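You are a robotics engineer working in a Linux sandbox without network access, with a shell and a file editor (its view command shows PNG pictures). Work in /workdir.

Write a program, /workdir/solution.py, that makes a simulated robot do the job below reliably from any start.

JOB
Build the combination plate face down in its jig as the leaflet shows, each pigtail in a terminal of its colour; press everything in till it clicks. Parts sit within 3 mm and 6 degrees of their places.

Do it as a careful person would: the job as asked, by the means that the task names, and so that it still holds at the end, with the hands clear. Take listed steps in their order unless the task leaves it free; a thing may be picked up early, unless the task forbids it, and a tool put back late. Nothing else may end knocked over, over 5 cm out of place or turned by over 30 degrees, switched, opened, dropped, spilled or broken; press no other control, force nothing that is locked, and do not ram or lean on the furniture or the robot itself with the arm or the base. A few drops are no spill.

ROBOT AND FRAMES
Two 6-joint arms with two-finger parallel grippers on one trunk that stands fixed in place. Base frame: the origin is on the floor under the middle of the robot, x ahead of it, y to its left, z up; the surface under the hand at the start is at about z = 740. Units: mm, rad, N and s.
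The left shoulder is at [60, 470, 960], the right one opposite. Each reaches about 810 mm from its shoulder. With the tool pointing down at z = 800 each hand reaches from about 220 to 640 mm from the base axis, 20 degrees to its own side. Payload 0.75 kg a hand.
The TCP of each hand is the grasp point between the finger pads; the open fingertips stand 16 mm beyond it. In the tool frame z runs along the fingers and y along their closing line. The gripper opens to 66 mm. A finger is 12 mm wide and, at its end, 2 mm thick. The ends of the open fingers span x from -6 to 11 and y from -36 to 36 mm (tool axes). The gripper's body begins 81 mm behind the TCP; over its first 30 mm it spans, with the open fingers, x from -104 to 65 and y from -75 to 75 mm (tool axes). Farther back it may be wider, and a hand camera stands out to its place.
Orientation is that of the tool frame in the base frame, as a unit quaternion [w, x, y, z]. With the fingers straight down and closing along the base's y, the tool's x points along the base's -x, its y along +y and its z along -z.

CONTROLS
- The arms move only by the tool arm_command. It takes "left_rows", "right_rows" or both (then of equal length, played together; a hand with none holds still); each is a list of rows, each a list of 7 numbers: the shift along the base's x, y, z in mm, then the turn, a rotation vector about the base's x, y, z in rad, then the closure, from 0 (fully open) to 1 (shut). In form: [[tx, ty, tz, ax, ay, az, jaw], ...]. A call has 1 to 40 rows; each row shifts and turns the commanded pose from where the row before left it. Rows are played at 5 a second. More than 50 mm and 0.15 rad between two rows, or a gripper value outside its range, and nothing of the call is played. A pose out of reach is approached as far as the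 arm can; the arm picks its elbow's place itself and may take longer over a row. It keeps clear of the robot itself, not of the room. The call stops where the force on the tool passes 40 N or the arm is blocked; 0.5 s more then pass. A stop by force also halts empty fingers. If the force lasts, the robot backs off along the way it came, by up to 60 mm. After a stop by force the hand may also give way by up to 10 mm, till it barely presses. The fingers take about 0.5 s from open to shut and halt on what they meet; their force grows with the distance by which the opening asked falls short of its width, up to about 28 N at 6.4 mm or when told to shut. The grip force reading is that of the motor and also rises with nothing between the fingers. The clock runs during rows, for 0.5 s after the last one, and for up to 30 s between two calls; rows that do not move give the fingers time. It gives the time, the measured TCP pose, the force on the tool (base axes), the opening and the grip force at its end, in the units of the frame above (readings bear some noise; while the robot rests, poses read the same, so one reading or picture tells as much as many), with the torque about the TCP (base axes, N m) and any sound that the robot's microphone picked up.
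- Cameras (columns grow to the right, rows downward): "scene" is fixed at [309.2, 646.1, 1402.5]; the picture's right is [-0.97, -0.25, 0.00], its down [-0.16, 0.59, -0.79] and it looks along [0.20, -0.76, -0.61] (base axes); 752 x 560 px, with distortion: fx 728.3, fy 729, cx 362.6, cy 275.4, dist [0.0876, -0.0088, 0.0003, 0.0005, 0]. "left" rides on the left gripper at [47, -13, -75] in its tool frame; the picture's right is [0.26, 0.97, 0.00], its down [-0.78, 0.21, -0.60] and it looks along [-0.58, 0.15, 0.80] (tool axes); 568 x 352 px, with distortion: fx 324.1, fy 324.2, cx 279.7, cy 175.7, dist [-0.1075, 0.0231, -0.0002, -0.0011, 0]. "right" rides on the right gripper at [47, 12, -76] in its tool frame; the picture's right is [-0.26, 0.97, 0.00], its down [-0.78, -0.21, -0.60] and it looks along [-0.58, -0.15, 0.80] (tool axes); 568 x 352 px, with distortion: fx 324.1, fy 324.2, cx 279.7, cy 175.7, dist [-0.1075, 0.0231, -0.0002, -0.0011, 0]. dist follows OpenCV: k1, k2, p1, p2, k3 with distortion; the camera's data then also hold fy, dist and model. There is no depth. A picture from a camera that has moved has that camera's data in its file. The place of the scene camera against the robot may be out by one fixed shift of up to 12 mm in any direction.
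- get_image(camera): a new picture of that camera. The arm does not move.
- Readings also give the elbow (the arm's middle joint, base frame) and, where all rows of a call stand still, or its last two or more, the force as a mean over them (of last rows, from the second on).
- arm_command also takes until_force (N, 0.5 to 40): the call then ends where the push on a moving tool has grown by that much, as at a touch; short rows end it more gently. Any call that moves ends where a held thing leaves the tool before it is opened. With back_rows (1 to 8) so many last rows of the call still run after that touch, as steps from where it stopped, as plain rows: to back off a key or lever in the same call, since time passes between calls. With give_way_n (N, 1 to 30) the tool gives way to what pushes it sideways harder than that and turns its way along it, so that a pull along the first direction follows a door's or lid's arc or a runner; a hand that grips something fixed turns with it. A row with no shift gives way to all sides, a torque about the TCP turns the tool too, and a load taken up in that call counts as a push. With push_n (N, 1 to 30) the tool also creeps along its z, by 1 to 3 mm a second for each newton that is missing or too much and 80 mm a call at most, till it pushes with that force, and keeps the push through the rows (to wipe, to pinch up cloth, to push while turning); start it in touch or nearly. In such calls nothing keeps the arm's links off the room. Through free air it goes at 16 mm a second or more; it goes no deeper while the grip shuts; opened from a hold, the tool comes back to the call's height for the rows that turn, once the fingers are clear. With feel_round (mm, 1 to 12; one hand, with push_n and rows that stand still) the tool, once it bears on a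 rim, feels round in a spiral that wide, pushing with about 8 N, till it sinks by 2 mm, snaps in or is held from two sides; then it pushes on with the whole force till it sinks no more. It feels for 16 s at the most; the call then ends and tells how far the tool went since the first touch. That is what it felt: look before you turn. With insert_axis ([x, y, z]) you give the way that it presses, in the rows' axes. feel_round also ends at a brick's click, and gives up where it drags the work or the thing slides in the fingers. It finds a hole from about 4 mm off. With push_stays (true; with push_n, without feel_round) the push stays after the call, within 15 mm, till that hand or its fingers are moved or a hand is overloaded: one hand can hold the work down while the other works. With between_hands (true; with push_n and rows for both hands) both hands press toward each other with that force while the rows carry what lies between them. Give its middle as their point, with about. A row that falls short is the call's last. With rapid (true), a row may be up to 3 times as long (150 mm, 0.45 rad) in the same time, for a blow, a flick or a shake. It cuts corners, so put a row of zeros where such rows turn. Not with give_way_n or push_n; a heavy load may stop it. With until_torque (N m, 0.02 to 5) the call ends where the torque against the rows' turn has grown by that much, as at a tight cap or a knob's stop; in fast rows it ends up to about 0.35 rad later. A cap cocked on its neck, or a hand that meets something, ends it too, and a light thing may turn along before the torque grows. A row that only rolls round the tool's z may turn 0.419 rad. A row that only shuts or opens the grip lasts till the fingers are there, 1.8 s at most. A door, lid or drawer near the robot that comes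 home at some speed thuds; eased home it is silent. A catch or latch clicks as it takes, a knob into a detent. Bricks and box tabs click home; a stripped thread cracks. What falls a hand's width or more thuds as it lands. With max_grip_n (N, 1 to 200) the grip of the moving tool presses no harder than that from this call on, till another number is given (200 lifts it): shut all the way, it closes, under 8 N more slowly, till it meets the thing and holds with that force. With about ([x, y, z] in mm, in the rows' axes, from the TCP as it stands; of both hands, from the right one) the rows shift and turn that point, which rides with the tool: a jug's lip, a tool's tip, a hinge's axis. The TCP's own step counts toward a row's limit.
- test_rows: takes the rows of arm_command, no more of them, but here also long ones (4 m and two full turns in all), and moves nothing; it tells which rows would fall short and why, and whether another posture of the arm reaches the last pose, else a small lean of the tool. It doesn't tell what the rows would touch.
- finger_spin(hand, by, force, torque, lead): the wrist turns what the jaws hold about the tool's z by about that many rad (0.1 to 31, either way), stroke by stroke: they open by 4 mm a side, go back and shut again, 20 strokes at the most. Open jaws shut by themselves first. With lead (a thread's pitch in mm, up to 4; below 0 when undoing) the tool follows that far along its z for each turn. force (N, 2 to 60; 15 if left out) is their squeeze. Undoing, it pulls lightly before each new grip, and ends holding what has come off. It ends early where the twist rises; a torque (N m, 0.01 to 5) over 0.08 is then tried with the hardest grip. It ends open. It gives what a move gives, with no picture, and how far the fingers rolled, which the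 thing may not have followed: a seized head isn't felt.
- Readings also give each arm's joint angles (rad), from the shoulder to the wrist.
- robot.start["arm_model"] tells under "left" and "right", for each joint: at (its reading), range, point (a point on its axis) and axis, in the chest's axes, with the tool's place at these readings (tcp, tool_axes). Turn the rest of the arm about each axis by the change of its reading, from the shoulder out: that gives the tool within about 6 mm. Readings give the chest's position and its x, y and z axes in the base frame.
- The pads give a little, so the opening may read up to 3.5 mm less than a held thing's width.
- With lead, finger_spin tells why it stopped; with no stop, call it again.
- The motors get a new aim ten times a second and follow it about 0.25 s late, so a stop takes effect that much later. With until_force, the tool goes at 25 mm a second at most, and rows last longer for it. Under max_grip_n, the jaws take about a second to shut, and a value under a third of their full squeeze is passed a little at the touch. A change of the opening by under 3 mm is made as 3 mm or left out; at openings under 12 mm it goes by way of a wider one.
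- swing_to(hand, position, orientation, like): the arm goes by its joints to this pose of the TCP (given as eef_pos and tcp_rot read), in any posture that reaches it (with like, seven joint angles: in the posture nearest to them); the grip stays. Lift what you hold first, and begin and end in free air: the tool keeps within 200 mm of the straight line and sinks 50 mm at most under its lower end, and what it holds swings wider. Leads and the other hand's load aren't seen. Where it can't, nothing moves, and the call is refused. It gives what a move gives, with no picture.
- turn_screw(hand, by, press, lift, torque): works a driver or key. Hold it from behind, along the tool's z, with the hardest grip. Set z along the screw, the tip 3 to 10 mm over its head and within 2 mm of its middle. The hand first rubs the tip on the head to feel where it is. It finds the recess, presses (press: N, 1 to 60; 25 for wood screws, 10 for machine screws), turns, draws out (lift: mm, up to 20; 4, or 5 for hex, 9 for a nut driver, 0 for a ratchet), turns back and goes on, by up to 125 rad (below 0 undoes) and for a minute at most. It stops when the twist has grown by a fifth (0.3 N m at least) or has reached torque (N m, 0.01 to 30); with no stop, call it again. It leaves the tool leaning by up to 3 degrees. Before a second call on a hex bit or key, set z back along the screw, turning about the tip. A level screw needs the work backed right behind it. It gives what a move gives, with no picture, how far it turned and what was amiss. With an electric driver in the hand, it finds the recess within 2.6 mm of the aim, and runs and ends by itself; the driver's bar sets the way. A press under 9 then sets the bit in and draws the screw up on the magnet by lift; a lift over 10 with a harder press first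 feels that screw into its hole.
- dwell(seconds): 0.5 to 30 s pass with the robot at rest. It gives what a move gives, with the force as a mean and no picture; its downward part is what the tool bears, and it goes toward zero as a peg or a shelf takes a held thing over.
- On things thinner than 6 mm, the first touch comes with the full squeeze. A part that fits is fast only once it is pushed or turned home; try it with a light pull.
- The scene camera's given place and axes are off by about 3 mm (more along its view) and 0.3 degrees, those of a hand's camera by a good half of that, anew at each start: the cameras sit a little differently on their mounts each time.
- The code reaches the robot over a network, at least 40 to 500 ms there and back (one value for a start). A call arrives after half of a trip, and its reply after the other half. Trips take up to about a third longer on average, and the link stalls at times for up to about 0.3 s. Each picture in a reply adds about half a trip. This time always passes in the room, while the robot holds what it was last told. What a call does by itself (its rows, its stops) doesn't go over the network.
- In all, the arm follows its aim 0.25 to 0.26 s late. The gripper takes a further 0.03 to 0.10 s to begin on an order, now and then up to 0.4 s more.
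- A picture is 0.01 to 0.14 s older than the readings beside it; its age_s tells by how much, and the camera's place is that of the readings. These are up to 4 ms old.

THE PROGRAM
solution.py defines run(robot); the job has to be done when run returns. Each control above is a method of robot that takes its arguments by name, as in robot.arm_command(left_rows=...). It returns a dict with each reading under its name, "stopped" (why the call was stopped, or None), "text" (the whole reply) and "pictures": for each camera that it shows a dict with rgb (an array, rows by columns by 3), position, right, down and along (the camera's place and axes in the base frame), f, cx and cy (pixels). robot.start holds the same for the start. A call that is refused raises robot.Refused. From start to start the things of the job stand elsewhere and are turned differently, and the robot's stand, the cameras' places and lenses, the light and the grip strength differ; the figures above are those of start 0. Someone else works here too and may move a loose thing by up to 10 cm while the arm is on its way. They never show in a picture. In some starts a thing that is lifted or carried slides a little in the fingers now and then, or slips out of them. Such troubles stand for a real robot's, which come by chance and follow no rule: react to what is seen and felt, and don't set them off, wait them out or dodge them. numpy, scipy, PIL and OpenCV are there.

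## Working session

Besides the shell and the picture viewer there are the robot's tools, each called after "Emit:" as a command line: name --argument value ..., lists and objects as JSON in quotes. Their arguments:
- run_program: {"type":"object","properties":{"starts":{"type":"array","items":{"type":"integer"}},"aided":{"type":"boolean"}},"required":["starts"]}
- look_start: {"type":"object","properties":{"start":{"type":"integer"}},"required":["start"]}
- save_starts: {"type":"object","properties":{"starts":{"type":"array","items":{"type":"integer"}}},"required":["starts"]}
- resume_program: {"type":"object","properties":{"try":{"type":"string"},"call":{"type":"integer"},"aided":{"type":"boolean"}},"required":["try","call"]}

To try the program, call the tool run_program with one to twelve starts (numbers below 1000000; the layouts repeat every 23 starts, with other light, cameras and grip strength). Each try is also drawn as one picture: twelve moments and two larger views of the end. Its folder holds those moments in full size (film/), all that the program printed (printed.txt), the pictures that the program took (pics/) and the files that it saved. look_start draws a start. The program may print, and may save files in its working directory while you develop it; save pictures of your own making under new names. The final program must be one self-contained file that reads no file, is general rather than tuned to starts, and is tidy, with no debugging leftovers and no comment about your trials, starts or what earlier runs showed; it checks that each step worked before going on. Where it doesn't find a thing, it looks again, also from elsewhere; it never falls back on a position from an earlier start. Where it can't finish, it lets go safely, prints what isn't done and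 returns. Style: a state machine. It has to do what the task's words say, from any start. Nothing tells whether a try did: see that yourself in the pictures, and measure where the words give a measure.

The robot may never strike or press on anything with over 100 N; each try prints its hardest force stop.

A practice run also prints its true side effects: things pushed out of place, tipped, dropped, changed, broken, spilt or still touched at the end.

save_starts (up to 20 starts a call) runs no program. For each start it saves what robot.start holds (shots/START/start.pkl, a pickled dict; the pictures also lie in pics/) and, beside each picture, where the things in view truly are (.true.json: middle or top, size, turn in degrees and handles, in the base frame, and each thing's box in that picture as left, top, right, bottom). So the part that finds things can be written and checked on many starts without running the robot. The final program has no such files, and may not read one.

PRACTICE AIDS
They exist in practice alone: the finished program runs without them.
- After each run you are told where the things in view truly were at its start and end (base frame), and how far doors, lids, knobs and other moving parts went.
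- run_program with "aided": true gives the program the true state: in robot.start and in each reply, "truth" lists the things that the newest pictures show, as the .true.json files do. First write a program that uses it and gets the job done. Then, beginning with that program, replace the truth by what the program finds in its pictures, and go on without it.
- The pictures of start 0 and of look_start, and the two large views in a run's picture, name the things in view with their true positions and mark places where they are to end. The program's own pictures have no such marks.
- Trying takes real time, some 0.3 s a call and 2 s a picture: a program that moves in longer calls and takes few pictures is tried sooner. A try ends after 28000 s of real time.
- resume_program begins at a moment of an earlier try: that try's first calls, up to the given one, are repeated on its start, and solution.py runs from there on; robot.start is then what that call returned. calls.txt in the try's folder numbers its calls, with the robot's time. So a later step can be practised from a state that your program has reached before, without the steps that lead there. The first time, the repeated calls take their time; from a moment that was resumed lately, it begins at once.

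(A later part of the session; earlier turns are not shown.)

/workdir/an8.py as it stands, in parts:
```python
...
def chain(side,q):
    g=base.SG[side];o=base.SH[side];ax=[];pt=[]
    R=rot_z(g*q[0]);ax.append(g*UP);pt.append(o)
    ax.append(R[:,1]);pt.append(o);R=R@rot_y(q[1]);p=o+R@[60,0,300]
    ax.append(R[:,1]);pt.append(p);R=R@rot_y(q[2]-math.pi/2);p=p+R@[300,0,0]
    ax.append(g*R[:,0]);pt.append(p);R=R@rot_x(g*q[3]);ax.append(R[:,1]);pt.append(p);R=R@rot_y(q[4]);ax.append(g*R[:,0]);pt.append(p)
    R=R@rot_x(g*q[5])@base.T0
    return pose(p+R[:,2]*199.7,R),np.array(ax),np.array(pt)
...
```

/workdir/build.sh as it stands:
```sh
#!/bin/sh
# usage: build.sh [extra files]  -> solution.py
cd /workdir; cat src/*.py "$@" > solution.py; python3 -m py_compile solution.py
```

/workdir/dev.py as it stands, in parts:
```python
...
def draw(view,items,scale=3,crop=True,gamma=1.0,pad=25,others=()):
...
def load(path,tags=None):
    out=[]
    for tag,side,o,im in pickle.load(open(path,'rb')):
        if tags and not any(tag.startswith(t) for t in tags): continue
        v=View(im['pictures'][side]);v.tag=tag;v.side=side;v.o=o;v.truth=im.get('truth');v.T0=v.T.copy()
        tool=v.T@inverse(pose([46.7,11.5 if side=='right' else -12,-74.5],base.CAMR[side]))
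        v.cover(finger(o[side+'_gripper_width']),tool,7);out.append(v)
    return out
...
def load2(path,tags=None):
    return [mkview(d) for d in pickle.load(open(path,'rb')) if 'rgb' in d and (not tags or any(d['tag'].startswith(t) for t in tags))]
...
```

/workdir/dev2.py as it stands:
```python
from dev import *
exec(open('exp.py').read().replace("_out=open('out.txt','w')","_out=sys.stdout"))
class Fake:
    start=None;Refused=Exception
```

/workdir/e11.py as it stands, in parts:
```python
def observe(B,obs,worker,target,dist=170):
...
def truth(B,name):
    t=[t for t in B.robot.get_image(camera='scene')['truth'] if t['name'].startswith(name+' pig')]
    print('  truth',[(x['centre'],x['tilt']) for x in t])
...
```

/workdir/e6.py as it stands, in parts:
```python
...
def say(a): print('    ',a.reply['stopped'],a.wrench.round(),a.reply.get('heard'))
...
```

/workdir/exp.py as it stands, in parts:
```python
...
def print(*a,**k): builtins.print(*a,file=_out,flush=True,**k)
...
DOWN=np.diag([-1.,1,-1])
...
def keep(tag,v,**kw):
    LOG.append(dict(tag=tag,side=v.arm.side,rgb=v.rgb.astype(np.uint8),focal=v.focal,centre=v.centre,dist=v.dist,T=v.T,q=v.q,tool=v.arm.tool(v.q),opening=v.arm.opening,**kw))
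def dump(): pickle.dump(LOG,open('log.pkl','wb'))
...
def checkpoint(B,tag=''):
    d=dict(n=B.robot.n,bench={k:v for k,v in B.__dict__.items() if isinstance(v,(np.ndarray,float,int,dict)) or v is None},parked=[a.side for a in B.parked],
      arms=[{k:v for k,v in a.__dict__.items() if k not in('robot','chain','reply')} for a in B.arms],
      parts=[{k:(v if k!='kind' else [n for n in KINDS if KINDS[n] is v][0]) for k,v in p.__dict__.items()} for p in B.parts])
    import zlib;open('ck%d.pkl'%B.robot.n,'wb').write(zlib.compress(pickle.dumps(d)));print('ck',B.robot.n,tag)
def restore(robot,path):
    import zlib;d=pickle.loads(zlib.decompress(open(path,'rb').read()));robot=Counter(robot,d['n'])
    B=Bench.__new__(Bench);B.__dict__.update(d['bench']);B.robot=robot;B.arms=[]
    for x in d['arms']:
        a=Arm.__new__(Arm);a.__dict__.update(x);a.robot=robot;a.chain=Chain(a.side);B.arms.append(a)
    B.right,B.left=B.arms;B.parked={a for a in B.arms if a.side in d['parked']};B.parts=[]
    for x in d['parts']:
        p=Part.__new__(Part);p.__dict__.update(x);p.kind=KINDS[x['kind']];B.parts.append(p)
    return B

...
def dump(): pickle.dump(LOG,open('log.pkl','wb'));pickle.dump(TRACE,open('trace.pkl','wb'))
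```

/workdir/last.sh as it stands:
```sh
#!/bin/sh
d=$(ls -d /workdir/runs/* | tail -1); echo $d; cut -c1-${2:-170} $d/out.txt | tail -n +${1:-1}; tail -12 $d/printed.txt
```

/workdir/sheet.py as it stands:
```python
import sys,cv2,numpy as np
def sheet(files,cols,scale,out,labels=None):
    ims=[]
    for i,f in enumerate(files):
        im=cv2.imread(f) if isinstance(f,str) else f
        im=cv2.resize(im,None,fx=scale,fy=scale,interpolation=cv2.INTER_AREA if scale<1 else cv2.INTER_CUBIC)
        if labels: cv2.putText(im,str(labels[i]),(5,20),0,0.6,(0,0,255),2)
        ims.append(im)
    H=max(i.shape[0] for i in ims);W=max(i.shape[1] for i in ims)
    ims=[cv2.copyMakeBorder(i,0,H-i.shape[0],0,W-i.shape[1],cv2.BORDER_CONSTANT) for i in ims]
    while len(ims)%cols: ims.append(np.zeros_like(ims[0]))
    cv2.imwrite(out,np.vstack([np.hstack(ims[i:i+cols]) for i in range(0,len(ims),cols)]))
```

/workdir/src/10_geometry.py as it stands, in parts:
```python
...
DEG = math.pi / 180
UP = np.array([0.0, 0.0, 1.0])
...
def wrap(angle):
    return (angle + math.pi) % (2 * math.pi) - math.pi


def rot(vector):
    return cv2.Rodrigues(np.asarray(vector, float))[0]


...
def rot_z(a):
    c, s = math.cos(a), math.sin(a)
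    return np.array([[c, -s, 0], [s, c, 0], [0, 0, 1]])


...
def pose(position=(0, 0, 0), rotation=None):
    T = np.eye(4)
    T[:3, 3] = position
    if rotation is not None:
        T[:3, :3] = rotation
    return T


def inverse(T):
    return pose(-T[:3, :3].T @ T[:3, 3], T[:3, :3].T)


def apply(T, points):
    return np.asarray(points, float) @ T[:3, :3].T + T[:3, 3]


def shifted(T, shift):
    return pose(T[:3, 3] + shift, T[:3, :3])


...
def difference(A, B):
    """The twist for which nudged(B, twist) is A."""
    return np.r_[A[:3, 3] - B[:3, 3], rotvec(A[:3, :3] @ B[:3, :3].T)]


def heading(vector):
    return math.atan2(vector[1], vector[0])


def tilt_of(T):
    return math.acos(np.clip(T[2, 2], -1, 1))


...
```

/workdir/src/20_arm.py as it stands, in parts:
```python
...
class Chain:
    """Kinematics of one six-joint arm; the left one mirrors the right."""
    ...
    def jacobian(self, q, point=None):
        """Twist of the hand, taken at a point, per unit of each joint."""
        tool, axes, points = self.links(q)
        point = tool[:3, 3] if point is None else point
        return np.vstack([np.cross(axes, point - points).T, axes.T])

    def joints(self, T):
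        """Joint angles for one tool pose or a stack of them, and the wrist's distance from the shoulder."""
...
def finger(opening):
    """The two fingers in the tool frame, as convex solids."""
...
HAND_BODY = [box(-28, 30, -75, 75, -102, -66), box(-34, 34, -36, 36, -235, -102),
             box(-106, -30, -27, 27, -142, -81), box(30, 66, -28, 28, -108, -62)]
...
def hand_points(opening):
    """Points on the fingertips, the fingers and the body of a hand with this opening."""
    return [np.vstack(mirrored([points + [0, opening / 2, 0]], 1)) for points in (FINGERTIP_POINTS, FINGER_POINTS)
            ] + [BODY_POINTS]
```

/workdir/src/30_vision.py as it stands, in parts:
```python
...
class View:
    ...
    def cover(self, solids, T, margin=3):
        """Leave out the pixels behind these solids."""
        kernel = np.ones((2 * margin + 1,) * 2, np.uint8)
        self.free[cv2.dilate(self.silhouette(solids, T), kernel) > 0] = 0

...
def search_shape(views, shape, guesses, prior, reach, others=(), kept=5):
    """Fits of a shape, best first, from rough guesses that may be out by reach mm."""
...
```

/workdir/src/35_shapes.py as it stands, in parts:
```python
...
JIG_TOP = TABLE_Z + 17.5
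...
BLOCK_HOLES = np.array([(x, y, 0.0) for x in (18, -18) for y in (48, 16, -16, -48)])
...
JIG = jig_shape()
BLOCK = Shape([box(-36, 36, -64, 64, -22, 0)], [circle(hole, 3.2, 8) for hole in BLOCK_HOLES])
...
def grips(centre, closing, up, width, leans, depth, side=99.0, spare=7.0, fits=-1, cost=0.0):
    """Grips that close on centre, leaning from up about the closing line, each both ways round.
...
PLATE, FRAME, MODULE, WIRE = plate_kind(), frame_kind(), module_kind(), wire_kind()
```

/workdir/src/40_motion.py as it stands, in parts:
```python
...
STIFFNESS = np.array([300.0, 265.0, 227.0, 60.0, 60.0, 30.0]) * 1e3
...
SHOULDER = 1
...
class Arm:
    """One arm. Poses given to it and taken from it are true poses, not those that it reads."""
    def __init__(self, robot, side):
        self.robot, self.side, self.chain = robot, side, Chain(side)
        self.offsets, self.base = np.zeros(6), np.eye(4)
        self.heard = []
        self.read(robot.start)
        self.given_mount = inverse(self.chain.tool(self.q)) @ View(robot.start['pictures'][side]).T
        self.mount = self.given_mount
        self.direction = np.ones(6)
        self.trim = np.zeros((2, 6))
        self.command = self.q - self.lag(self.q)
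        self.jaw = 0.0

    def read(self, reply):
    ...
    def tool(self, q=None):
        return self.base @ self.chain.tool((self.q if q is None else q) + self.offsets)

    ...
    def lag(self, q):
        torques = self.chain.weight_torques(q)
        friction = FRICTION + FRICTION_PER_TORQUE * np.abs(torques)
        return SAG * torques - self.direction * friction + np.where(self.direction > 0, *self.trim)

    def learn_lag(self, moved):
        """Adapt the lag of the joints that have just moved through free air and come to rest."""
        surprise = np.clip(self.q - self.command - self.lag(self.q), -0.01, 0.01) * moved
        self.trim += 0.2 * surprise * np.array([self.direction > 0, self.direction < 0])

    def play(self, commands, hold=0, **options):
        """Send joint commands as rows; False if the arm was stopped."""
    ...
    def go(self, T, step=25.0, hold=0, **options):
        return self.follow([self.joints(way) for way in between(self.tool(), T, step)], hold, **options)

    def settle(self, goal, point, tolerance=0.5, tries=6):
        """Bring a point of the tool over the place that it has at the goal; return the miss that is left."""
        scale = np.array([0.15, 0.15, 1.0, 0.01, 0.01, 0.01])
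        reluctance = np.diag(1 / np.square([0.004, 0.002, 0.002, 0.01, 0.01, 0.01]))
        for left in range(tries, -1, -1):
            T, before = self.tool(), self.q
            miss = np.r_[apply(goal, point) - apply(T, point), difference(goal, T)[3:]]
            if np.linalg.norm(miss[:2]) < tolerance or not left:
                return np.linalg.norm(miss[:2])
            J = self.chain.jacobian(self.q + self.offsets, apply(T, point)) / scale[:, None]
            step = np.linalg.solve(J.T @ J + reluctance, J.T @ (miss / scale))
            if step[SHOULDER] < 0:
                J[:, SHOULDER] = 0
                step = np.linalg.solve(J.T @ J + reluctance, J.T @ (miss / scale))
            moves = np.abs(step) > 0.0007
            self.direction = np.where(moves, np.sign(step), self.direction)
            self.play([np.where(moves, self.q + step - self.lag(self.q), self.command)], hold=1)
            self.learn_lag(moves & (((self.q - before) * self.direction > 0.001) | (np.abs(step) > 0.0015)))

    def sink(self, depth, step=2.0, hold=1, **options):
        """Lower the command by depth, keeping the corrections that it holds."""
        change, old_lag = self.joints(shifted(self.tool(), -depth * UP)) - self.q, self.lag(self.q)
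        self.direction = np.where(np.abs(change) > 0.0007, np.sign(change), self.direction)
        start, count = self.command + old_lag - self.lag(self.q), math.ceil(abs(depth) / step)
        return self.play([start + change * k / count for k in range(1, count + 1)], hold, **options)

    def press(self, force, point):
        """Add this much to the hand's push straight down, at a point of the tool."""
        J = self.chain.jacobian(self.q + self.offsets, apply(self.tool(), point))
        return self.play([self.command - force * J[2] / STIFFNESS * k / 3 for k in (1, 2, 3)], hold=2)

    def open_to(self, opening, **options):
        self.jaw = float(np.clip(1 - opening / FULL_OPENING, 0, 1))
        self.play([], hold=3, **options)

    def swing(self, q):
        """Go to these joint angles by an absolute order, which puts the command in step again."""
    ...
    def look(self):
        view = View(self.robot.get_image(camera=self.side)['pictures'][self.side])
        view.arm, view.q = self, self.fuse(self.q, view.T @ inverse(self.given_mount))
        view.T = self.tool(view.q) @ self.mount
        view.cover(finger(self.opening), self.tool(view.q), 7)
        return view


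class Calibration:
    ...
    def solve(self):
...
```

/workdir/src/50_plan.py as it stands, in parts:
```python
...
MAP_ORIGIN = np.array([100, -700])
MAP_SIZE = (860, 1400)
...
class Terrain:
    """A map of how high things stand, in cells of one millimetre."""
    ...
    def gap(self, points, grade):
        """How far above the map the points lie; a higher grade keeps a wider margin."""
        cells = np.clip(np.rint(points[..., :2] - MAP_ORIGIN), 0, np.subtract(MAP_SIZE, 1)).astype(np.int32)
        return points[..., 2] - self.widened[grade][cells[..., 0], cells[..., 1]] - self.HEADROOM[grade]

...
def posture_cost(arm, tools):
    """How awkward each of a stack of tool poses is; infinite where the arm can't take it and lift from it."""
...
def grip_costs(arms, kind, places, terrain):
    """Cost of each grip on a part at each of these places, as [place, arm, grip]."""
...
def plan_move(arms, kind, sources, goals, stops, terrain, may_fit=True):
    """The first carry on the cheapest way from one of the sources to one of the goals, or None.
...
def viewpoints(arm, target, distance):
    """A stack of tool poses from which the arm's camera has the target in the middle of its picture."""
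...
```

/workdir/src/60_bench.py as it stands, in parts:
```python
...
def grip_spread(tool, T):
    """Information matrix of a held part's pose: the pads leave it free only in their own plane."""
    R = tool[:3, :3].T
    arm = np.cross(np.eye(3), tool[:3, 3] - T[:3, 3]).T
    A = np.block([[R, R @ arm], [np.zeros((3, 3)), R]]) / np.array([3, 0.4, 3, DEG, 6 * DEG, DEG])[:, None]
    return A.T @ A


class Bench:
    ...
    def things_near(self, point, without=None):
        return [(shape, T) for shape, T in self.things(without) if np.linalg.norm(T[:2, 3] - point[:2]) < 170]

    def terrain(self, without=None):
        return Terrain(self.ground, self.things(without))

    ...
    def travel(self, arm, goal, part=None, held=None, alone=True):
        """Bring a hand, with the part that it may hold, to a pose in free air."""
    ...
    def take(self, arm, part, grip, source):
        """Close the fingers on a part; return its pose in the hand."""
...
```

```bash
cd /workdir && python3 - <<'E'
s=open('src/40_motion.py').read()
a=s.index("    def settle(self");b=s.index("    def sink(self")
s=s[:a]+'''    def miss(self, goal, point):
        """The twist, taken at a point of the tool, that is still needed to reach the goal."""
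        T = self.tool()
        return np.r_[apply(goal, point) - apply(T, point), difference(goal, T)[3:]]

    def correct(self, miss, point):
        """The command that makes up for a small miss. The shoulder never rises for it: it sticks too hard."""
        scale = np.array([0.15, 0.15, 1.0, 0.01, 0.01, 0.01])
        reluctance = np.diag(1 / np.square([0.004, 0.002, 0.002, 0.01, 0.01, 0.01]))
        J = self.chain.jacobian(self.q + self.offsets, apply(self.tool(), point)) / scale[:, None]
        step = np.linalg.solve(J.T @ J + reluctance, J.T @ (miss / scale))
        if step[SHOULDER] < 0:
            J[:, SHOULDER] = 0
            step = np.linalg.solve(J.T @ J + reluctance, J.T @ (miss / scale))
        moves = np.abs(step) > 0.0007
        self.direction = np.where(moves, np.sign(step), self.direction)
        return np.where(moves, self.q + step - self.lag(self.q), self.command), step * moves

    def settle(self, goal, point, tolerance=0.5, tries=6):
        """Bring a point of the tool over the place that it has at the goal; return the miss that is left."""
        for _ in range(tries):
            if np.linalg.norm(self.miss(goal, point)[:2]) < tolerance:
                break
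            before, (command, step) = self.q, self.correct(self.miss(goal, point), point)
            self.play([command], hold=1)
            self.learn_lag((step != 0) & (((self.q - before) * self.direction > 0.001) | (np.abs(step) > 0.0015)))
        return np.linalg.norm(self.miss(goal, point)[:2])

'''+s[b:]
a=s.index("    def press(self");b=s.index("    def open_to(self")
s=s[:a]+'''    def press(self, force, point, over=None):
        """Bear down with this force at a point of the tool, and keep that point over a place if one is given."""
        at, start = apply(self.tool(), point), self.command
        give = force * self.chain.jacobian(self.q + self.offsets, at)[2] / STIFFNESS
        self.command, self.give = self.command + self.give - give, give
        end = self.command
        if over is not None and np.linalg.norm((over - at)[:2]) > 0.5:
            end = self.correct(np.r_[(over - at)[:2], np.zeros(4)], point)[0]
        self.command = start
        return self.play([start + (end - start) * k / 3 for k in (1, 2, 3)], hold=1)

'''+s[b:]
s=s.replace("np.where(self.direction > 0, *self.trim)\n","np.where(self.direction > 0, *self.trim) + self.give\n")
s=s.replace("        self.trim = np.zeros((2, 6))\n","        self.trim, self.give = np.zeros((2, 6)), np.zeros(6)\n")
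s=s.replace("                self.command = self.q\n                return False","                self.command, self.give = self.q, np.zeros(6)\n                return False")
open('src/40_motion.py','w').write(s)
s=open('exp.py').read()
s=s.replace("a=Arm.__new__(Arm);","a=Arm.__new__(Arm);a.give=np.zeros(6);")
open('exp.py','w').write(s)
E
cat > e12.py <<'E'
def run(robot):
    B=restore(robot,'/workdir/runs/026_start0/ck241.pkl');r,l=B.arms
    try:
        S=B.parts[2]
        for name,x,off in (('blue',13,(0,0)),('green',0,(1.5,1)),('red',-13,(-1.5,1.5))):
            p=[p for p in B.parts if p.name==name][0];mouth=S.T@pose([x,0,34])
            turns=[pose(rotation=rot_z(a*DEG)) for a in range(0,360,10)]
            mv=plan_move([r],WIRE,[(p.T@t,0) for t in turns],[mouth@pose([0,0,-11])@t for t in turns],[],B.terrain(p))
            held=B.take(r,p,mv.grip,mv.source);print(name,r.reply['right_grasp_force']);r.go(shifted(r.tool(),20*UP),4)
            goal=mv.target@inverse(held);B.travel(r,shifted(goal,35*UP),p,held)
            observe(B,l,r,mouth[:3,3]+[0,0,25])
            def see(tag):
                vs=[l.look(),r.look()];tool=r.tool();T=tool@held
                vs[0].cover(finger(r.opening)+HAND_BODY,tool,3)
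                f=search_shape(vs,WIRE.shape,[T],grip_spread(tool,T)/4,4,B.things_near(mouth[:3,3],p))[0]
                for v in vs: keep(name+tag,v,P=f.T,mouth=mouth)
                print('  seen %.2f'%f.support,'tip',f.T[:3,3]-mouth[:3,3],'lean',f.T[:2,2]/DEG);return inverse(tool)@f.T
            def tell(t): T=r.tool()@held;print('  ',t,T[:3,3]-mouth[:3,3],'grip',apply(T,[0,0,48])[:2]-mouth[:2,3],end='');say(r)
            held=see('hover');goal=mv.target@inverse(held)
            r.go(shifted(goal,22*UP),5);r.go(shifted(goal,16*UP),3,hold=1);m=r.settle(shifted(goal,16*UP),held[:3,3]);tell('hover')
            held=see('hover2')
            r.sink(r.tool()[2,3]-goal[2,3]-2);tell('sunk');held=see('in');pt=apply(held,[0,0,48])
            for F in (4,7,10,13,15,15,15,15,15):
                r.press(F,pt,mouth[:3,3]+(np.r_[off,0] if F<15 else 0));tell('press %d'%F)
                if r.reply.get('heard') or r.reply['stopped']: break
            see('pressed');r.press(0,pt);tell('relaxed')
            r.open_to(mv.grip.opening);r.go(shifted(r.tool(),-25*r.tool()[:3,2]),5);r.go(shifted(r.tool(),30*UP),8)
            p.T=mouth@pose([0,0,-13]);truth(B,name);checkpoint(B)
    finally: dump()
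E
./build.sh exp.py e6.py e11.py e12.py
```

```text
(no output)
```

Emit:
resume_program --try "026_start0" --call 241 --aided true

```text
start 0: the program ran to its end; ended at 546 s after 110 calls; force stops 0; side effects: none; picture: runs/031_start0/film.png
truly, at the start (base frame, mm): white face plate middle [313.0, -52.0, 744.0], turned 64.0 degrees; black module frame middle [558.0, 168.0, 761.0], turned -129.0 degrees; white socket module middle [311.0, -208.0, 751.0], turned 84.0 degrees; cream switch module middle [624.0, -107.0, 751.0], turned 88.0 degrees; grey bell push module middle [628.0, -34.0, 751.0], turned 68.0 degrees; blue pigtail middle [548.0, -168.0, 788.0], turned -90.0 degrees; green pigtail middle [549.0, -200.0, 788.0], turned -90.0 degrees; red pigtail middle [511.0, -167.0, 788.0], turned -90.0 degrees; black pigtail middle [548.0, -232.0, 788.0], turned -90.0 degrees; brown pigtail middle [511.0, -198.0, 788.0], turned -90.0 degrees; yellow pigtail middle [547.0, -264.0, 788.0], turned -90.0 degrees; white pigtail middle [512.0, -232.0, 788.0], turned -90.0 degrees; third blue terminal lever middle [443.0, -364.0, 776.0], turned to 60.0 degrees (shut 0.0, open 60.0); third orange terminal lever middle [460.0, -356.0, 776.0], turned to 60.0 degrees (shut 0.0, open 60.0); second blue terminal lever middle [452.0, -382.0, 776.0], turned to 60.0 degrees (shut 0.0, open 60.0); second orange terminal lever middle [469.0, -374.0, 776.0], turned to 60.0 degrees (shut 0.0, open 60.0)
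truly, at the end (base frame, mm): white face plate middle [490.0, -29.0, 762.0], turned -90.0 degrees; black module frame middle [490.0, -29.0, 768.0], turned -90.0 degrees; white socket module middle [490.0, -5.0, 775.0], turned -90.0 degrees; cream switch module middle [624.0, -107.0, 751.0], turned 88.0 degrees; blue pigtail middle [503.0, -5.0, 819.0], turned -37.0 degrees; green pigtail middle [490.0, -5.0, 819.0], turned -55.0 degrees; red pigtail middle [477.0, -5.0, 819.0], turned -64.0 degrees; black pigtail middle [548.0, -232.0, 788.0], turned -90.0 degrees; brown pigtail middle [511.0, -198.0, 788.0], turned -90.0 degrees; yellow pigtail middle [547.0, -264.0, 788.0], turned -90.0 degrees; white pigtail middle [512.0, -232.0, 788.0], turned -90.0 degrees; combination plate leaflet middle [787.0, 6.0, 873.0], turned -90.0 degrees; third orange terminal lever middle [460.0, -356.0, 776.0], turned to 60.0 degrees (shut 0.0, open 60.0); third blue terminal lever middle [443.0, -364.0, 776.0], turned to 60.0 degrees (shut 0.0, open 60.0); second orange terminal lever middle [469.0, -374.0, 776.0], turned to 60.0 degrees (shut 0.0, open 60.0); second blue terminal lever middle [452.0, -382.0, 776.0], turned to 60.0 degrees (shut 0.0, open 60.0)
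truly, parts that move: third blue terminal lever turns from 0 (shut) to 60 (open) degrees: 60 at the start, 60 to 60 on the way, 60 at the end; third orange terminal lever turns from 0 (shut) to 60 (open) degrees: 60 at the start, 60 to 60 on the way, 60 at the end; second blue terminal lever turns from 0 (shut) to 60 (open) degrees: 60 at the start, 60 to 60 on the way, 60 at the end; second orange terminal lever turns from 0 (shut) to 60 (open) degrees: 60 at the start, 60 to 60 on the way, 60 at the end; first orange terminal lever turns from 0 (shut) to 60 (open) degrees: 60 at the start, 60 to 60 on the way, 60 at the end
```

```bash
cd /workdir && ./last.sh 1 130
```

```text
/workdir/runs/031_start0
take blue miss 0.7 [ 0.87 -0.51  0.47] [ 0.03 -0.11  0.06] width 2.1 of 3.5
blue 27.5
  obs 200 3.881279621757085 [-0.19 -0.97 -0.16]
  seen 0.87 tip [ 0.32  1.48 26.82] lean [-0.74 -0.72]
   hover [ 0.15 -0.41  3.54] grip [ 0.22 -0.25]     None [  -7.   -8.   -1.  200. -110.   10.] None
  seen 0.80 tip [1.33 0.59 1.51] lean [-0.32  0.  ]
   sunk [ 2.6   2.31 -4.63] grip [1.91 1.95]     None [   2.    2.    4. -200.  210.   10.] None
  seen 0.84 tip [ 2.87  2.99 -4.48] lean [-1.71 -1.68]
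   press 4 [ -1.28  -0.96 -12.8 ] grip [-1.89 -1.53]     None [  -3.   -3.    3.  220. -260.   30.] None
   press 7 [ -1.04  -0.81 -13.05] grip [-1.66 -1.38]     None [  -1.   -2.   10. -290.  220.  -10.] None
   press 10 [  0.06   0.12 -14.05] grip [-0.81 -0.63]     None [   8.    6.   15. -210.  270.   10.] None
   press 13 [  0.89   0.12 -15.32] grip [-0.14 -0.81]     None [  11.   11.   17. -130.  250.  -20.] snap
  seen 0.93 tip [  1.22   0.82 -15.32] lean [-1.8  -2.22]
   relaxed [  0.01   0.52 -14.14] grip [-0.93 -0.44]     None [ -12.  -12.    0.  -20. -120.   10.] None
  truth [([503.0, -6.0, 819.0], 1)]
ck 277 
take green miss 0.5 [ 0.81 -0.4   0.45] [ 0.17 -0.1   0.21] width 2.1 of 3.5
green 27.7
  obs 200 2.629642770021534 [-0.43 -0.87 -0.24]
  seen 0.76 tip [ 1.61  1.13 27.39] lean [-1.33 -0.16]
   hover [-0.83  0.01  4.25] grip [-0.51  0.2 ]     None [   5.    6.    3. -170.  170.  -30.] None
  seen 0.74 tip [-0.57  0.15  5.1 ] lean [ 0.24 -0.02]
   sunk [-0.43 -0.9  -9.3 ] grip [-0.28 -0.9 ]     None [ -2.  -1.   0.  70. -10.   0.] None
  seen 0.69 tip [-1.72 -1.4  -9.47] lean [4.25 1.49]
   press 4 [ -1.17  -0.87 -11.21] grip [2.13 0.25]     None [   9.   11.   13. -280.  270.  -40.] None
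   press 7 [ -1.65  -1.09 -12.05] grip [1.71 0.1 ]     None [   9.   10.   12. -260.  240.  -50.] snap
  seen 0.86 tip [  0.71  -0.31 -12.35] lean [-1.64 -0.43]
   relaxed [ -1.86  -1.06 -11.64] grip [1.63 0.33]     None [  -5.   -8.    0. -110.  -90.  -50.] None
  truth [([490.0, -6.0, 819.0], 0)]
ck 315 
take red miss 0.7 [1.08 0.67 0.46] [-0.03  0.03  0.12] width 2.1 of 3.5
red 27.6
  obs 200 2.7055335021201996 [-0.45 -0.86 -0.24]
  seen 0.75 tip [ 1.9   2.33 24.66] lean [-1.9  -0.91]
   hover [-0.17 -0.37  3.87] grip [-0.13 -0.32]     None [ 3.  5.  3.  0. 50.  0.] None
  seen 0.81 tip [ 0.49 -0.34  4.15] lean [-1.02 -0.17]
   sunk [ 2.86  2.17 -3.57] grip [1.65 1.7 ]     None [   2.    1.    3. -160.  160.  -90.] None
  seen 0.92 tip [ 2.56  2.12 -1.88] lean [-0.97 -0.61]
   press 4 [ -4.54  -3.33 -10.78] grip [-4.26 -2.68]     None [  -0.   -1.    2.  190. -190.   40.] None
   press 7 [ -3.36  -1.33 -11.99] grip [-3.35 -1.  ]     None [ -10.  -13.    8. -170.  230.  -30.] None
   press 10 [ -2.18   0.09 -13.41] grip [-2.37  0.16]     None [ -8. -11.  10. -20. -20.  20.] None
   press 13 [ -0.99  -0.01 -14.41] grip [-1.32  0.01]     None [   4.    3.   14. -200.  230.  -50.] snap
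  seen 0.88 tip [  1.22   1.16 -14.47] lean [-2.91 -1.22]
   relaxed [  0.96   1.42 -14.5 ] grip [0.38 1.21]     None [   7.    8.    8. -460.  250.  -60.] None
  truth [([477.0, -5.0, 819.0], 0)]
ck 351 
```

```bash
cd /workdir; cat > h2.py <<'E'
from dev2 import *
V=load2('runs/031_start0/log.pkl')
ims=[]
for v in V:
    if v.tag in('bluepressed','redpressed','greenhover2') :
        T=v.d['mouth']@pose([0,0,-13]) if 'pressed' in v.tag else v.d['P']
        im=draw(v,[(WIRE.shape,T)],3 if v.d['side']=='right' else 5,pad=14,gamma=0.7)
        ims.append(im[:900])
H=max(i.shape[0] for i in ims);cv2.imwrite('v/h.png',np.hstack([cv2.copyMakeBorder(i,0,H-i.shape[0],0,0,0) for i in ims]))
E
python3 h2.py
```

```text
(no output)
```

View /workdir/v/h.png

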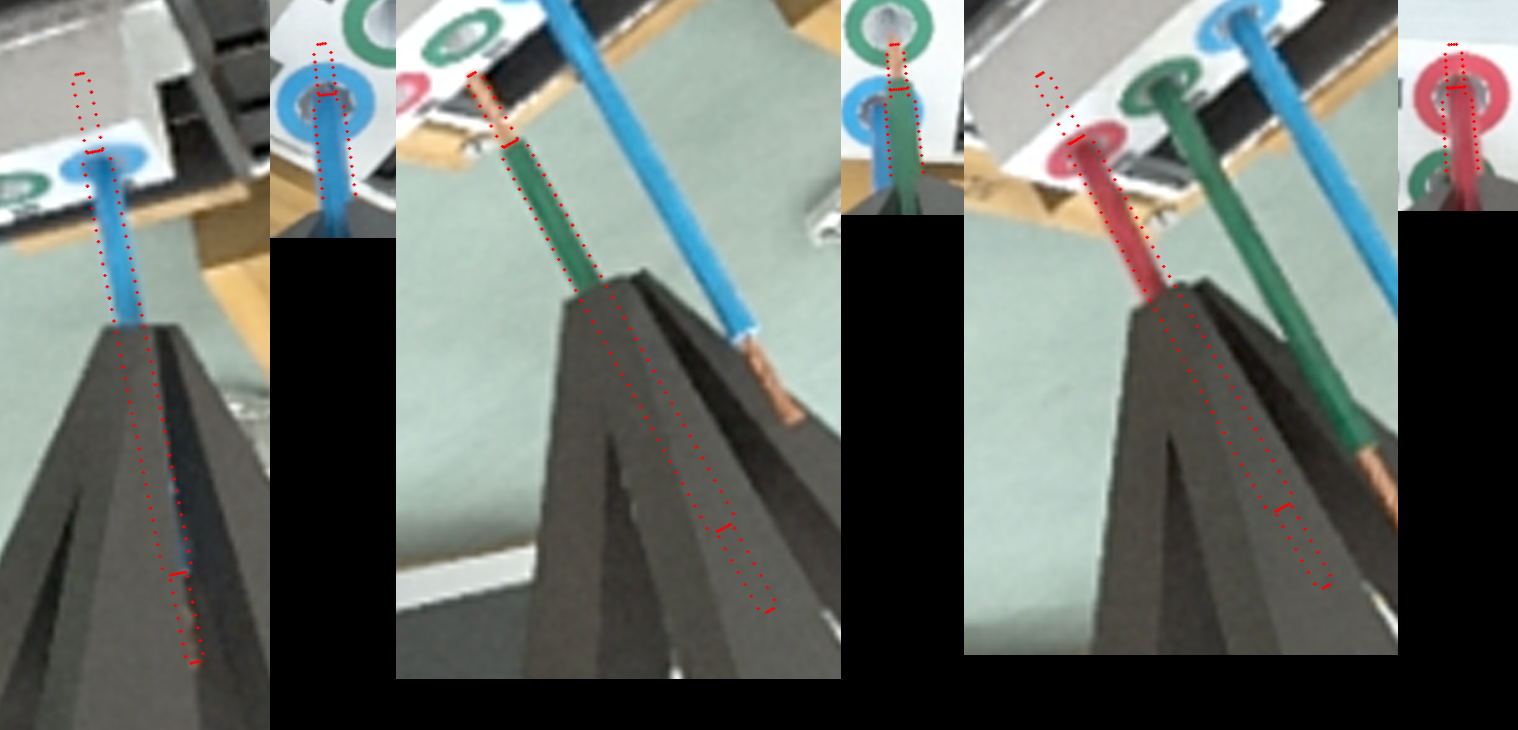

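```bash
cd /workdir && cat > h3.py <<'E'
from dev2 import *
for run in ('027','028','031'):
    V=[v for v in load2('runs/%s_start0/log.pkl'%run) if 'hover' in v.tag]
    for l,r in zip(V[::2],V[1::2]):
        tool=r.d['tool'];l.cover(finger(2.1)+HAND_BODY,tool,3);P=r.d['P'];m=r.d['mouth'][:3,3]
        h=inverse(tool)@P
        out=[]
        rng=np.random.default_rng(1)
        for vs in ([l],[r],[r],[r]):
            T=P.copy()
            if len(out)>1:
                s=(-1)**len(out);g=apply(P,[0,0,48]);T=pose(g)@pose(rotation=rot(tool[:3,1]*s*3*DEG))@pose(-g)@P
            # pivot about the grip
            g=pose(apply(T,[0,0,48]),tool[:3,:3])
            R=tool[:3,:3].T;arm=np.cross(np.eye(3),g[:3,3]-T[:3,3]).T
            A=np.block([[R,R@arm],[np.zeros((3,3)),R]])/np.array([1,0.4,1,DEG,6*DEG,DEG])[:,None]
            f=search_shape(vs,WIRE.shape,[T],A.T@A,4)[0];out.append(R@(f.T[:3,3]-P[:3,3]))
        print(run,r.tag.ljust(12),'y %.2f'%h[1,3],*out)
E
python3 h3.py
```

```text
027 bluehover    y -0.04 [ 0.39 -0.85 -2.38] [ 0.09  0.05 -0.09] [ 0.1   0.06 -0.09] [ 0.03  0.05 -0.  ]
027 greenhover   y 0.05 [-0.32 -0.31 -1.07] [0.06 0.02 0.04] [ 2.3   0.32 -0.51] [0.01 0.02 0.14]
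027 redhover     y 0.21 [-0.24 -0.02 -0.13] [ 0.03 -0.01  0.12] [ 0.03 -0.02  0.16] [ 0.   -0.03  0.16]
028 bluehover    y -0.09 [-0.23 -0.42 -1.87] [ 0.13  0.05 -0.16] [ 0.16  0.05 -0.18] [ 0.05  0.03 -0.02]
028 greenhover   y 0.05 [-0.4  -0.12 -0.57] [ 0.19  0.08 -0.13] [ 0.21  0.08 -0.14] [ 0.14  0.07 -0.01]
031 bluehover    y 0.19 [-0.28  0.02 -0.16] [ 0.26  0.1  -0.22] [ 0.28  0.1  -0.24] [ 0.17  0.08 -0.06]
031 bluehover2   y -0.11 [ 0.81 -0.82 -1.93] [ 0.08  0.05 -0.13] [ 0.08  0.06 -0.11] [ 0.03  0.04 -0.01]
031 greenhover   y -0.18 [-0.09  0.07 -0.01] [1.43 0.2  0.07] [ 3.32  0.43 -0.95] [1.35 0.18 0.23]
031 greenhover2  y -0.08 [ 0.09 -0.08  0.02] [1.3  0.32 0.08] [1.33 0.33 0.05] [1.25 0.31 0.22]
031 redhover     y 0.07 [ 0.17 -0.73 -2.32] [ 0.35  0.02 -0.4 ] [ 0.38  0.04 -0.46] [ 0.24  0.   -0.22]
031 redhover2    y -0.09 [0.02 0.25 0.42] [ 0.01 -0.02 -0.47] [ 1.71  0.26 -0.36] [-0.07 -0.04 -0.31]
```

```bash
cd /workdir && cat > lay.py <<'E'
from dev import *
def truth(n):
    d={}
    for m in (n,n+23,n+46):
        for f in glob.glob('shots/%d/pics/*.true.json'%m):
            for t in json.load(open(f))['things']: d.setdefault(t['name'],t)
    return d
NAMES=['white face plate','black module frame','white socket module','cream switch module','grey bell push module']
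if __name__=='__main__':
  for n in range(23):
    d=truth(n);b=d.get('blue pigtail');s='%2d jig %s'%(n,b and (int(b['centre'][0]-59),int(b['centre'][1]+138)))
    for k in NAMES:
        t=d.get(k)
        if not t: s+=' | %s ?'%k.split()[1];continue
        c=t['centre'];r=min(math.hypot(c[0]-60,c[1]-y) for y in (-470,470))
        s+=' | %3d,%4d y%4d t%2d r%3d'%(c[0],c[1],t['yaw'],t['tilt'],r)
    print(s)
E
python3 lay.py
```

```text
 0 jig (489, -30) | 313, -52 y  64 t 0 r488 | 558, 168 y-129 t 0 r582 | 311,-208 y  84 t90 r362 | 624,-107 y  88 t90 r670 | 628, -34 y  68 t90 r716
 1 jig (539, -30) | 375, -47 y  73 t 0 r527 | 533, 211 y  37 t11 r539 | 653, -69 y 132 t90 r715 | 491,-237 y 121 t90 r489 | 657,-263 y -56 t90 r631
 2 jig (539, -80) | 343,  12 y  82 t 0 r538 | 545,  78 y -39 t 6 r623 | 426,-121 y-149 t90 r505 | 658,-197 y -46 t90 r657 | 437,-270 y  99 t90 r426
 3 jig (489, -80) | 357,  42 y  12 t 8 r520 | 530,  46 y  -7 t16 r632 | 426,-310 y   9 t90 r399 | 407,-222 y  76 t90 r426 | 620, -69 y  71 t90 r688
 4 jig (489, -80) | 367, 120 y 127 t 9 r465 | 581, 182 y-143 t 9 r595 | 610, -67 y 129 t90 r681 | 273,-283 y  -7 t90 r283 | 371,-140 y  11 t90 r453
 5 jig (539, -30) | 342,  27 y  35 t 0 r525 | 589, 249 y -94 t 7 r573 | 649,-211 y -51 t90 r643 | 382,-145 y -99 t90 r457 | 650, -64 y -47 t90 r716
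 6 jig (539, -30) | 467, 239 y 119 t 7 r467 | 653, 190 y 147 t11 r655 | 359, -16 y -35 t90 r543 | 514,-189 y-166 t90 r533 | 309,  81 y 137 t90 r461
 7 jig (539, -80) | 465, 159 y  35 t12 r510 | 658, 129 y 108 t13 r688 | 412,-183 y-142 t90 r454 | 515,-206 y  97 t 0 r526 | 389,   2 y -21 t90 r572
 8 jig (539, -80) | 351,  40 y -30 t 0 r519 | 533, 134 y-165 t 8 r580 | 345,-256 y 131 t90 r356 | 408,-112 y -45 t90 r499 | 459,-273 y -66 t90 r444
 9 jig (489, 70) | 377, 196 y 158 t12 r419 | 597, 317 y -46 t10 r558 | 348, -57 y -10 t90 r503 | 324,  72 y -81 t90 r477 | 397,  95 y -48 t90 r504
10 jig (489, -130) | 406, 103 y -18 t 8 r504 | 582,  25 y -54 t 6 r685 | 626,-256 y 131 t90 r605 | 343,-157 y-147 t90 r421 | 343, -39 y 137 t90 r515
11 jig (539, -130) | 501, 119 y  37 t 9 r563 | 665,-255 y  78 t 0 r642 | 422,-183 y-139 t90 r461 | 429, -54 y  -7 t90 r556 | 348, -13 y-178 t90 r540
12 jig (539, -30) | 440, 130 y 148 t 8 r509 | 588, 222 y  92 t11 r583 | 621,-343 y-126 t90 r575 | 684,-186 y -76 t90 r685 | 311,-253 y -59 t90 r331
13 jig (489, 70) | 429, 314 y 114 t10 r400 | 589, 301 y-156 t 0 r555 | 415, -68 y  99 t90 r536 | 301,  59 y  72 t90 r476 | 622,  13 y-126 t90 r724
14 jig (489, -80) | 431, 134 y -32 t 6 r500 | 581,  76 y  79 t 6 r653 | 593, -63 y 149 t90 r670 | 378, -52 y-172 t90 r525 | 314,-316 y  79 t90 r297
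15 jig (539, -30) | 365, -46 y-147 t 0 r522 | 576, 191 y  22 t 8 r586 | 669, -98 y  73 t90 r713 | 496,-271 y  23 t90 r479 | bell ?
16 jig (489, -30) | 325,  77 y  43 t 0 r473 | 515, 221 y-107 t10 r518 | 393, -43 y -27 t90 r541 | 453,-273 y -57 t90 r439 | 455,-190 y-103 t90 r484
17 jig (489, -30) | 401, 130 y-162 t 7 r481 | 550, 228 y-103 t 9 r546 | 365, -18 y  97 t90 r545 | 584,-332 y  -6 t90 r541 | 352,-316 y 107 t90 r330
18 jig (489, -130) | 342,  61 y -86 t 0 r496 | 596, -49 y 108 t 6 r681 | 357,-108 y  22 t90 r468 | 341,-195 y -39 t90 r393 | 381,-345 y-173 t90 r344
19 jig (539, -80) | 408, 123 y-135 t 8 r491 | 579, 162 y -45 t11 r603 | 473,-238 y-141 t90 r473 | 596,-404 y-177 t90 r540 | 396,-155 y  77 t90 r460
20 jig (489, 20) | 448, 265 y -96 t11 r438 | 339,  86 y   0 t 0 r474 | 609,-120 y-145 t90 r651 | 565,-298 y -68 t90 r533 | 355,-106 y-165 t90 r468
21 jig (489, -30) | 336,  21 y -28 t 0 r527 | 581, 176 y  73 t 0 r598 | 620, -26 y 155 t90 r714 | 619,-249 y  -3 t90 r601 | 372, -96 y -57 t90 r487
22 jig (489, 20) | 403, 202 y-113 t 0 r435 | 596, 286 y-135 t 8 r566 | 421,-126 y 120 t90 r498 | 363,-217 y -61 t90 r394 | 585,-288 y -16 t90 r555
```

```bash
cd /workdir && cat > feas.py <<'E'
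from lay import *
import time
class A:
    def __init__(s,side): s.side=side;s.chain=Chain(side);s.base=np.eye(4);s.offsets=np.zeros(6)
    reaches=Arm.reaches;joints=Arm.joints;tool=Arm.tool
arms=[A('right'),A('left')]
def world(n,flip=1):
    d=truth(n);b=d['blue pigtail']['centre'];J=pose([b[0]-59,b[1]+138,JIG_TOP]);K=shifted(J,[39,-185,5])
    x,y=np.mgrid[:MAP_SIZE[0],:MAP_SIZE[1]]+MAP_ORIGIN[:,None,None]
    g=np.where(abs(y-J[1,3]-36)<215,np.maximum(740,np.minimum(740+(x-J[0,3]-203)*1.66,1020)),740).astype(np.float32);g[x<210]=840
    th=[(JIG,J),(BLOCK,K),(PLATE.shape,J),(FRAME.shape,shifted(J,2*UP))]+[(WIRE.shape,K@pose(h-12*UP)) for h in BLOCK_HOLES[:7]]
    M=[]
    for k in NAMES[2:]:
        if k in d:
            t=d[k];M.append(pose([*t['centre'][:2],740],rot_z((t['yaw']+(0 if flip>0 else 180))*DEG))@MODULE.rests[1 if t['tilt']>45 else 0])
    return g,th,M,J
if __name__=='__main__':
  for n in range(23):
    for flip in (1,-1):
        g,th,M,J=world(n,flip)
        for i,T in enumerate(M):
            c=apply(T,MODULE.centre);r=min(math.hypot(c[0]-60,c[1]-y) for y in (-470,470))
            if r<640: continue
            ter=Terrain(g,th+[(MODULE.shape,U) for j,U in enumerate(M) if j!=i])
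            sk=(0,-10,10,-20,20,-30,30);S=[pose(c)@pose(rotation=rot_z(a*DEG))@pose(-c)@T for a in sk]
            C=grip_costs(arms,MODULE,S,ter);k=np.unravel_index(np.argmin(C),C.shape)
            print(n,flip,i,'r%d'%r,C.min((1,2)).round(1),arms[k[1]].side,MODULE.grips[k[2]].width,round(tilt_of(S[k[0]]@MODULE.grips[k[2]].T@pose(rotation=DOWN))/DEG))
E
python3 -c "
import json;d=json.load(open('shots/0/pics/000_scene.true.json'))
for t in d['things'][2:5]: print(t)"; time python3 feas.py
```

```text
{'name': 'white socket module', 'centre': [311.0, -208.0, 751.0], 'size': [22.0, 51.0, 34.0], 'yaw': 84.0, 'tilt': 90, 'foot_top_z': [740.0, 762.0], 'box': [496, 265, 534, 296]}
{'name': 'cream switch module', 'centre': [624.0, -107.0, 751.0], 'size': [22.0, 51.0, 34.0], 'yaw': 88.0, 'tilt': 90, 'foot_top_z': [740.0, 762.0], 'box': [266, 274, 303, 305]}
{'name': 'grey bell push module', 'centre': [628.0, -34.0, 751.0], 'size': [22.0, 51.0, 34.0], 'yaw': 68.0, 'tilt': 90, 'foot_top_z': [740.0, 762.0], 'box': [242, 303, 284, 340]}
0 1 1 r670 [inf inf 0.6 inf inf inf inf] right 45 30
0 1 2 r716 [inf inf inf inf inf inf inf] right 40 0
0 -1 1 r670 [inf inf inf inf inf inf inf] right 40 0
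0 -1 2 r716 [inf inf inf inf inf inf inf] right 40 0
1 1 0 r715 [inf inf inf inf inf inf inf] right 40 0
1 -1 0 r715 [inf inf inf inf inf inf inf] right 40 0
2 1 1 r657 [inf inf inf inf inf inf inf] right 40 0
2 -1 1 r657 [inf inf inf inf inf inf inf] right 40 0
3 1 2 r688 [inf 1.1 inf inf inf inf inf] right 34.0 40
3 -1 2 r688 [inf 1.1 inf inf inf inf inf] right 34.0 40
4 1 0 r681 [inf inf 0.6 inf 0.7 inf inf] right 45 30
4 -1 0 r681 [0.5 0.6 0.6 0.6 0.6 0.7 1.1] right 40 30
5 1 0 r643 [inf inf inf inf inf inf inf] right 40 0
5 1 2 r716 [inf inf inf inf inf inf inf] right 40 0
5 -1 0 r643 [inf inf inf inf inf inf inf] right 40 0
5 -1 2 r716 [inf inf inf inf inf inf inf] right 40 0
12 1 1 r685 [inf inf inf inf inf inf inf] right 40 0
12 -1 1 r685 [inf inf inf inf inf inf inf] right 40 0
13 1 2 r724 [inf inf inf inf inf inf inf] right 40 0
13 -1 2 r724 [inf inf inf inf inf inf inf] right 40 0
14 1 0 r670 [inf inf inf inf inf inf inf] right 40 0
14 -1 0 r670 [inf 1.  0.6 0.6 1.1 0.6 inf] right 40 30
15 1 0 r713 [inf inf inf inf inf inf inf] right 40 0
15 -1 0 r713 [inf inf inf inf inf inf inf] right 40 0
20 1 0 r651 [inf inf inf inf inf inf inf] right 40 0
20 -1 0 r651 [inf inf inf inf inf inf inf] right 40 0
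21 1 0 r714 [inf inf inf inf inf inf inf] right 40 0
21 -1 0 r714 [inf 1.2 inf inf inf inf inf] right 40 40
real	0m3.454s
user	0m3.390s
sys	0m0.212s
```

```bash
cd /workdir && sed -i "s/(t\['yaw'\]+(0 if flip>0 else 180))/(t['yaw']+90*flip)/" feas.py && cat > feas2.py <<'E'
from feas import *
# general orientation search: best achievable gap as function of skew
def scan(T,ter):
    res=[]
    c=apply(T,MODULE.centre)
    for a in (0,-10,10,-20,20,-30,30):
        S=pose(c)@pose(rotation=rot_z(a*DEG))@pose(-c)@T
        tools=S@np.array([g.T for g in MODULE.grips]);best=(-99,)
        for arm in arms:
            for k in np.nonzero(np.isfinite(posture_cost(arm,tools)))[0]:
                g=MODULE.grips[k];gaps=[ter.gap(apply(tools[k],p),i).min() for i,p in enumerate(hand_points(g.opening))]
                if min(gaps)>best[0]: best=(min(gaps),np.argmin(gaps),round(tilt_of(tools[k]@pose(rotation=DOWN))/DEG))
        res.append('%3d/%d/%2d'%best if len(best)>1 else '   -    ')
    return ' '.join(res)
for n in range(23):
    for flip in (1,-1):
        g,th,M,J=world(n,flip)
        for i,T in enumerate(M):
            c=apply(T,MODULE.centre);r=min(math.hypot(c[0]-60,c[1]-y) for y in (-470,470))
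            if r>600: print('%2d %2d'%(n,flip),i,'r%d'%r,scan(T,Terrain(g,th+[(MODULE.shape,U) for j,U in enumerate(M) if j!=i])))
E
python3 feas2.py
```

```text
 0  1 1 r670 -40/2/40    -       2/0/30 -27/2/30 -52/2/30 -51/2/30 -48/2/30
 0  1 2 r716    -        -        -      -7/2/45    -     -17/2/45    -    
 0 -1 1 r670 -40/2/40 -33/2/45   2/0/30 -37/2/30 -52/2/30 -38/2/30 -48/2/30
 0 -1 2 r716    -      -6/2/45    -       2/2/40    -      -7/2/40    -    
 1  1 0 r715 -70/2/50    -        -     -50/2/50    -        -        -    
 1  1 2 r631 -23/2/20 -38/1/20 -26/1/20 -29/2/20 -34/1/20 -23/2/20  -6/0/50
 1 -1 0 r715 -70/2/50    -        -     -50/2/50    -        -        -    
 1 -1 2 r631 -23/2/20 -38/1/20 -26/1/20 -29/2/20 -34/1/20 -23/2/20  -6/0/50
 2  1 1 r657 -40/2/30 -33/2/20 -45/1/30 -52/2/30 -42/1/30 -27/2/20 -39/1/30
 2 -1 1 r657 -40/2/30 -33/2/20 -45/1/30 -52/2/30 -42/1/30 -27/2/20 -42/1/30
 3  1 2 r688  -7/2/45  -7/2/45    -       3/0/30    -       3/0/30 -17/2/40
 3 -1 2 r688   2/2/40   2/2/40    -       4/0/30    -       1/2/30 -17/2/40
 4  1 0 r681  -1/2/30  -1/2/30   2/0/30  -7/2/30  -9/2/40 -17/2/40   0/2/40
 4 -1 0 r681  -1/2/30  -1/2/30   2/0/30  -7/2/30  -9/2/40 -17/2/40   0/2/40
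 5  1 0 r643 -38/2/20 -38/2/20 -53/1/20 -38/2/20 -35/1/20 -23/1/20 -49/1/30
 5  1 2 r716 -49/2/50    -        -     -50/2/50    -        -        -    
 5 -1 0 r643 -38/2/20 -38/2/20 -53/1/20 -38/2/20 -35/1/20 -23/1/20 -43/1/20
 5 -1 2 r716 -49/2/50    -        -     -50/2/50    -        -        -    
10  1 0 r605   2/0/10 -14/2/10  -7/2/10 -25/2/10  -9/2/10 -14/2/10  -9/2/10
10 -1 0 r605   2/0/10 -14/2/10 -11/2/10 -25/2/10 -14/2/10 -14/2/10 -15/2/10
12  1 1 r685 -55/2/30 -68/2/40 -68/2/40 -68/2/40 -49/2/30    -     -58/2/40
12 -1 1 r685 -55/2/30 -68/2/40 -68/2/40 -68/2/40 -49/2/30    -     -58/2/40
13  1 2 r724 -54/2/50    -        -        -        -        -        -    
13 -1 2 r724 -54/2/50    -        -        -        -        -        -    
14  1 0 r670   2/0/30   0/2/30  -9/2/40  -1/2/30 -15/2/50  -1/2/30   2/2/30
14 -1 0 r670   2/0/30   0/2/30  -9/2/40  -1/2/30 -15/2/50  -1/2/30 -25/2/45
15  1 0 r713    -        -        -     -95/2/45    -     -76/2/45 -54/2/50
15 -1 0 r713    -        -        -     -75/2/45    -     -66/2/40 -54/2/50
20  1 0 r651 -33/2/20 -33/2/20 -46/1/20 -19/2/20 -33/1/20 -18/2/20 -27/1/20
20 -1 0 r651 -51/2/30 -38/2/30 -32/1/15 -17/2/15 -45/1/30 -32/2/30 -41/1/30
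21  1 0 r714    -     -25/2/50    -     -25/2/50    -        -        -    
21  1 1 r601   1/2/50  -8/2/40   2/0/ 0 -14/2/50 -23/2/15 -11/2/10 -23/2/15
21 -1 0 r714    -     -25/2/50    -     -25/2/50    -        -        -    
21 -1 1 r601   2/0/ 0   2/0/ 0   2/0/ 0  -8/2/10 -15/2/10  -8/2/10 -15/2/10
```

```bash
cd /workdir; cat > e9.py <<'E'
def run(robot):
    B=restore(robot,'/workdir/runs/015_start0/ck88.pkl');r,l=B.arms
    try:
        c=np.array([400,-100,900.]);B.travel(r,pose(c,DOWN));t=c+[0,0,75]
        tools=viewpoints(l,t,270);sight=tools[:,:3,:3]@l.mount[:3,2]
        cost=0.05*posture_cost(l,tools)+10*np.abs(sight[:,2]);k=np.argmin(cost);print(cost[k],sight[k],tools[k][:3,3])
        B.travel(l,tools[k],alone=False)
        h=heading(c-apply(l.tool(),l.mount[:3,3]))
        for op in (66,30):
          r.open_to(op)
          for a in sorted((wrap(h+j*math.pi/4-heading(c-r.chain.shoulder)) for j in range(8)),reverse=op<60):
            T=pose(c,rot_z(a+heading(c-r.chain.shoulder))@DOWN)
            if not r.reaches(T): continue
            r.swing(r.joints(T));keep('hand',l.look(),R=r.tool(),op=r.opening)
    finally: dump()
E
./build.sh exp.py e6.py e9.py
```

```text
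(no output)
```

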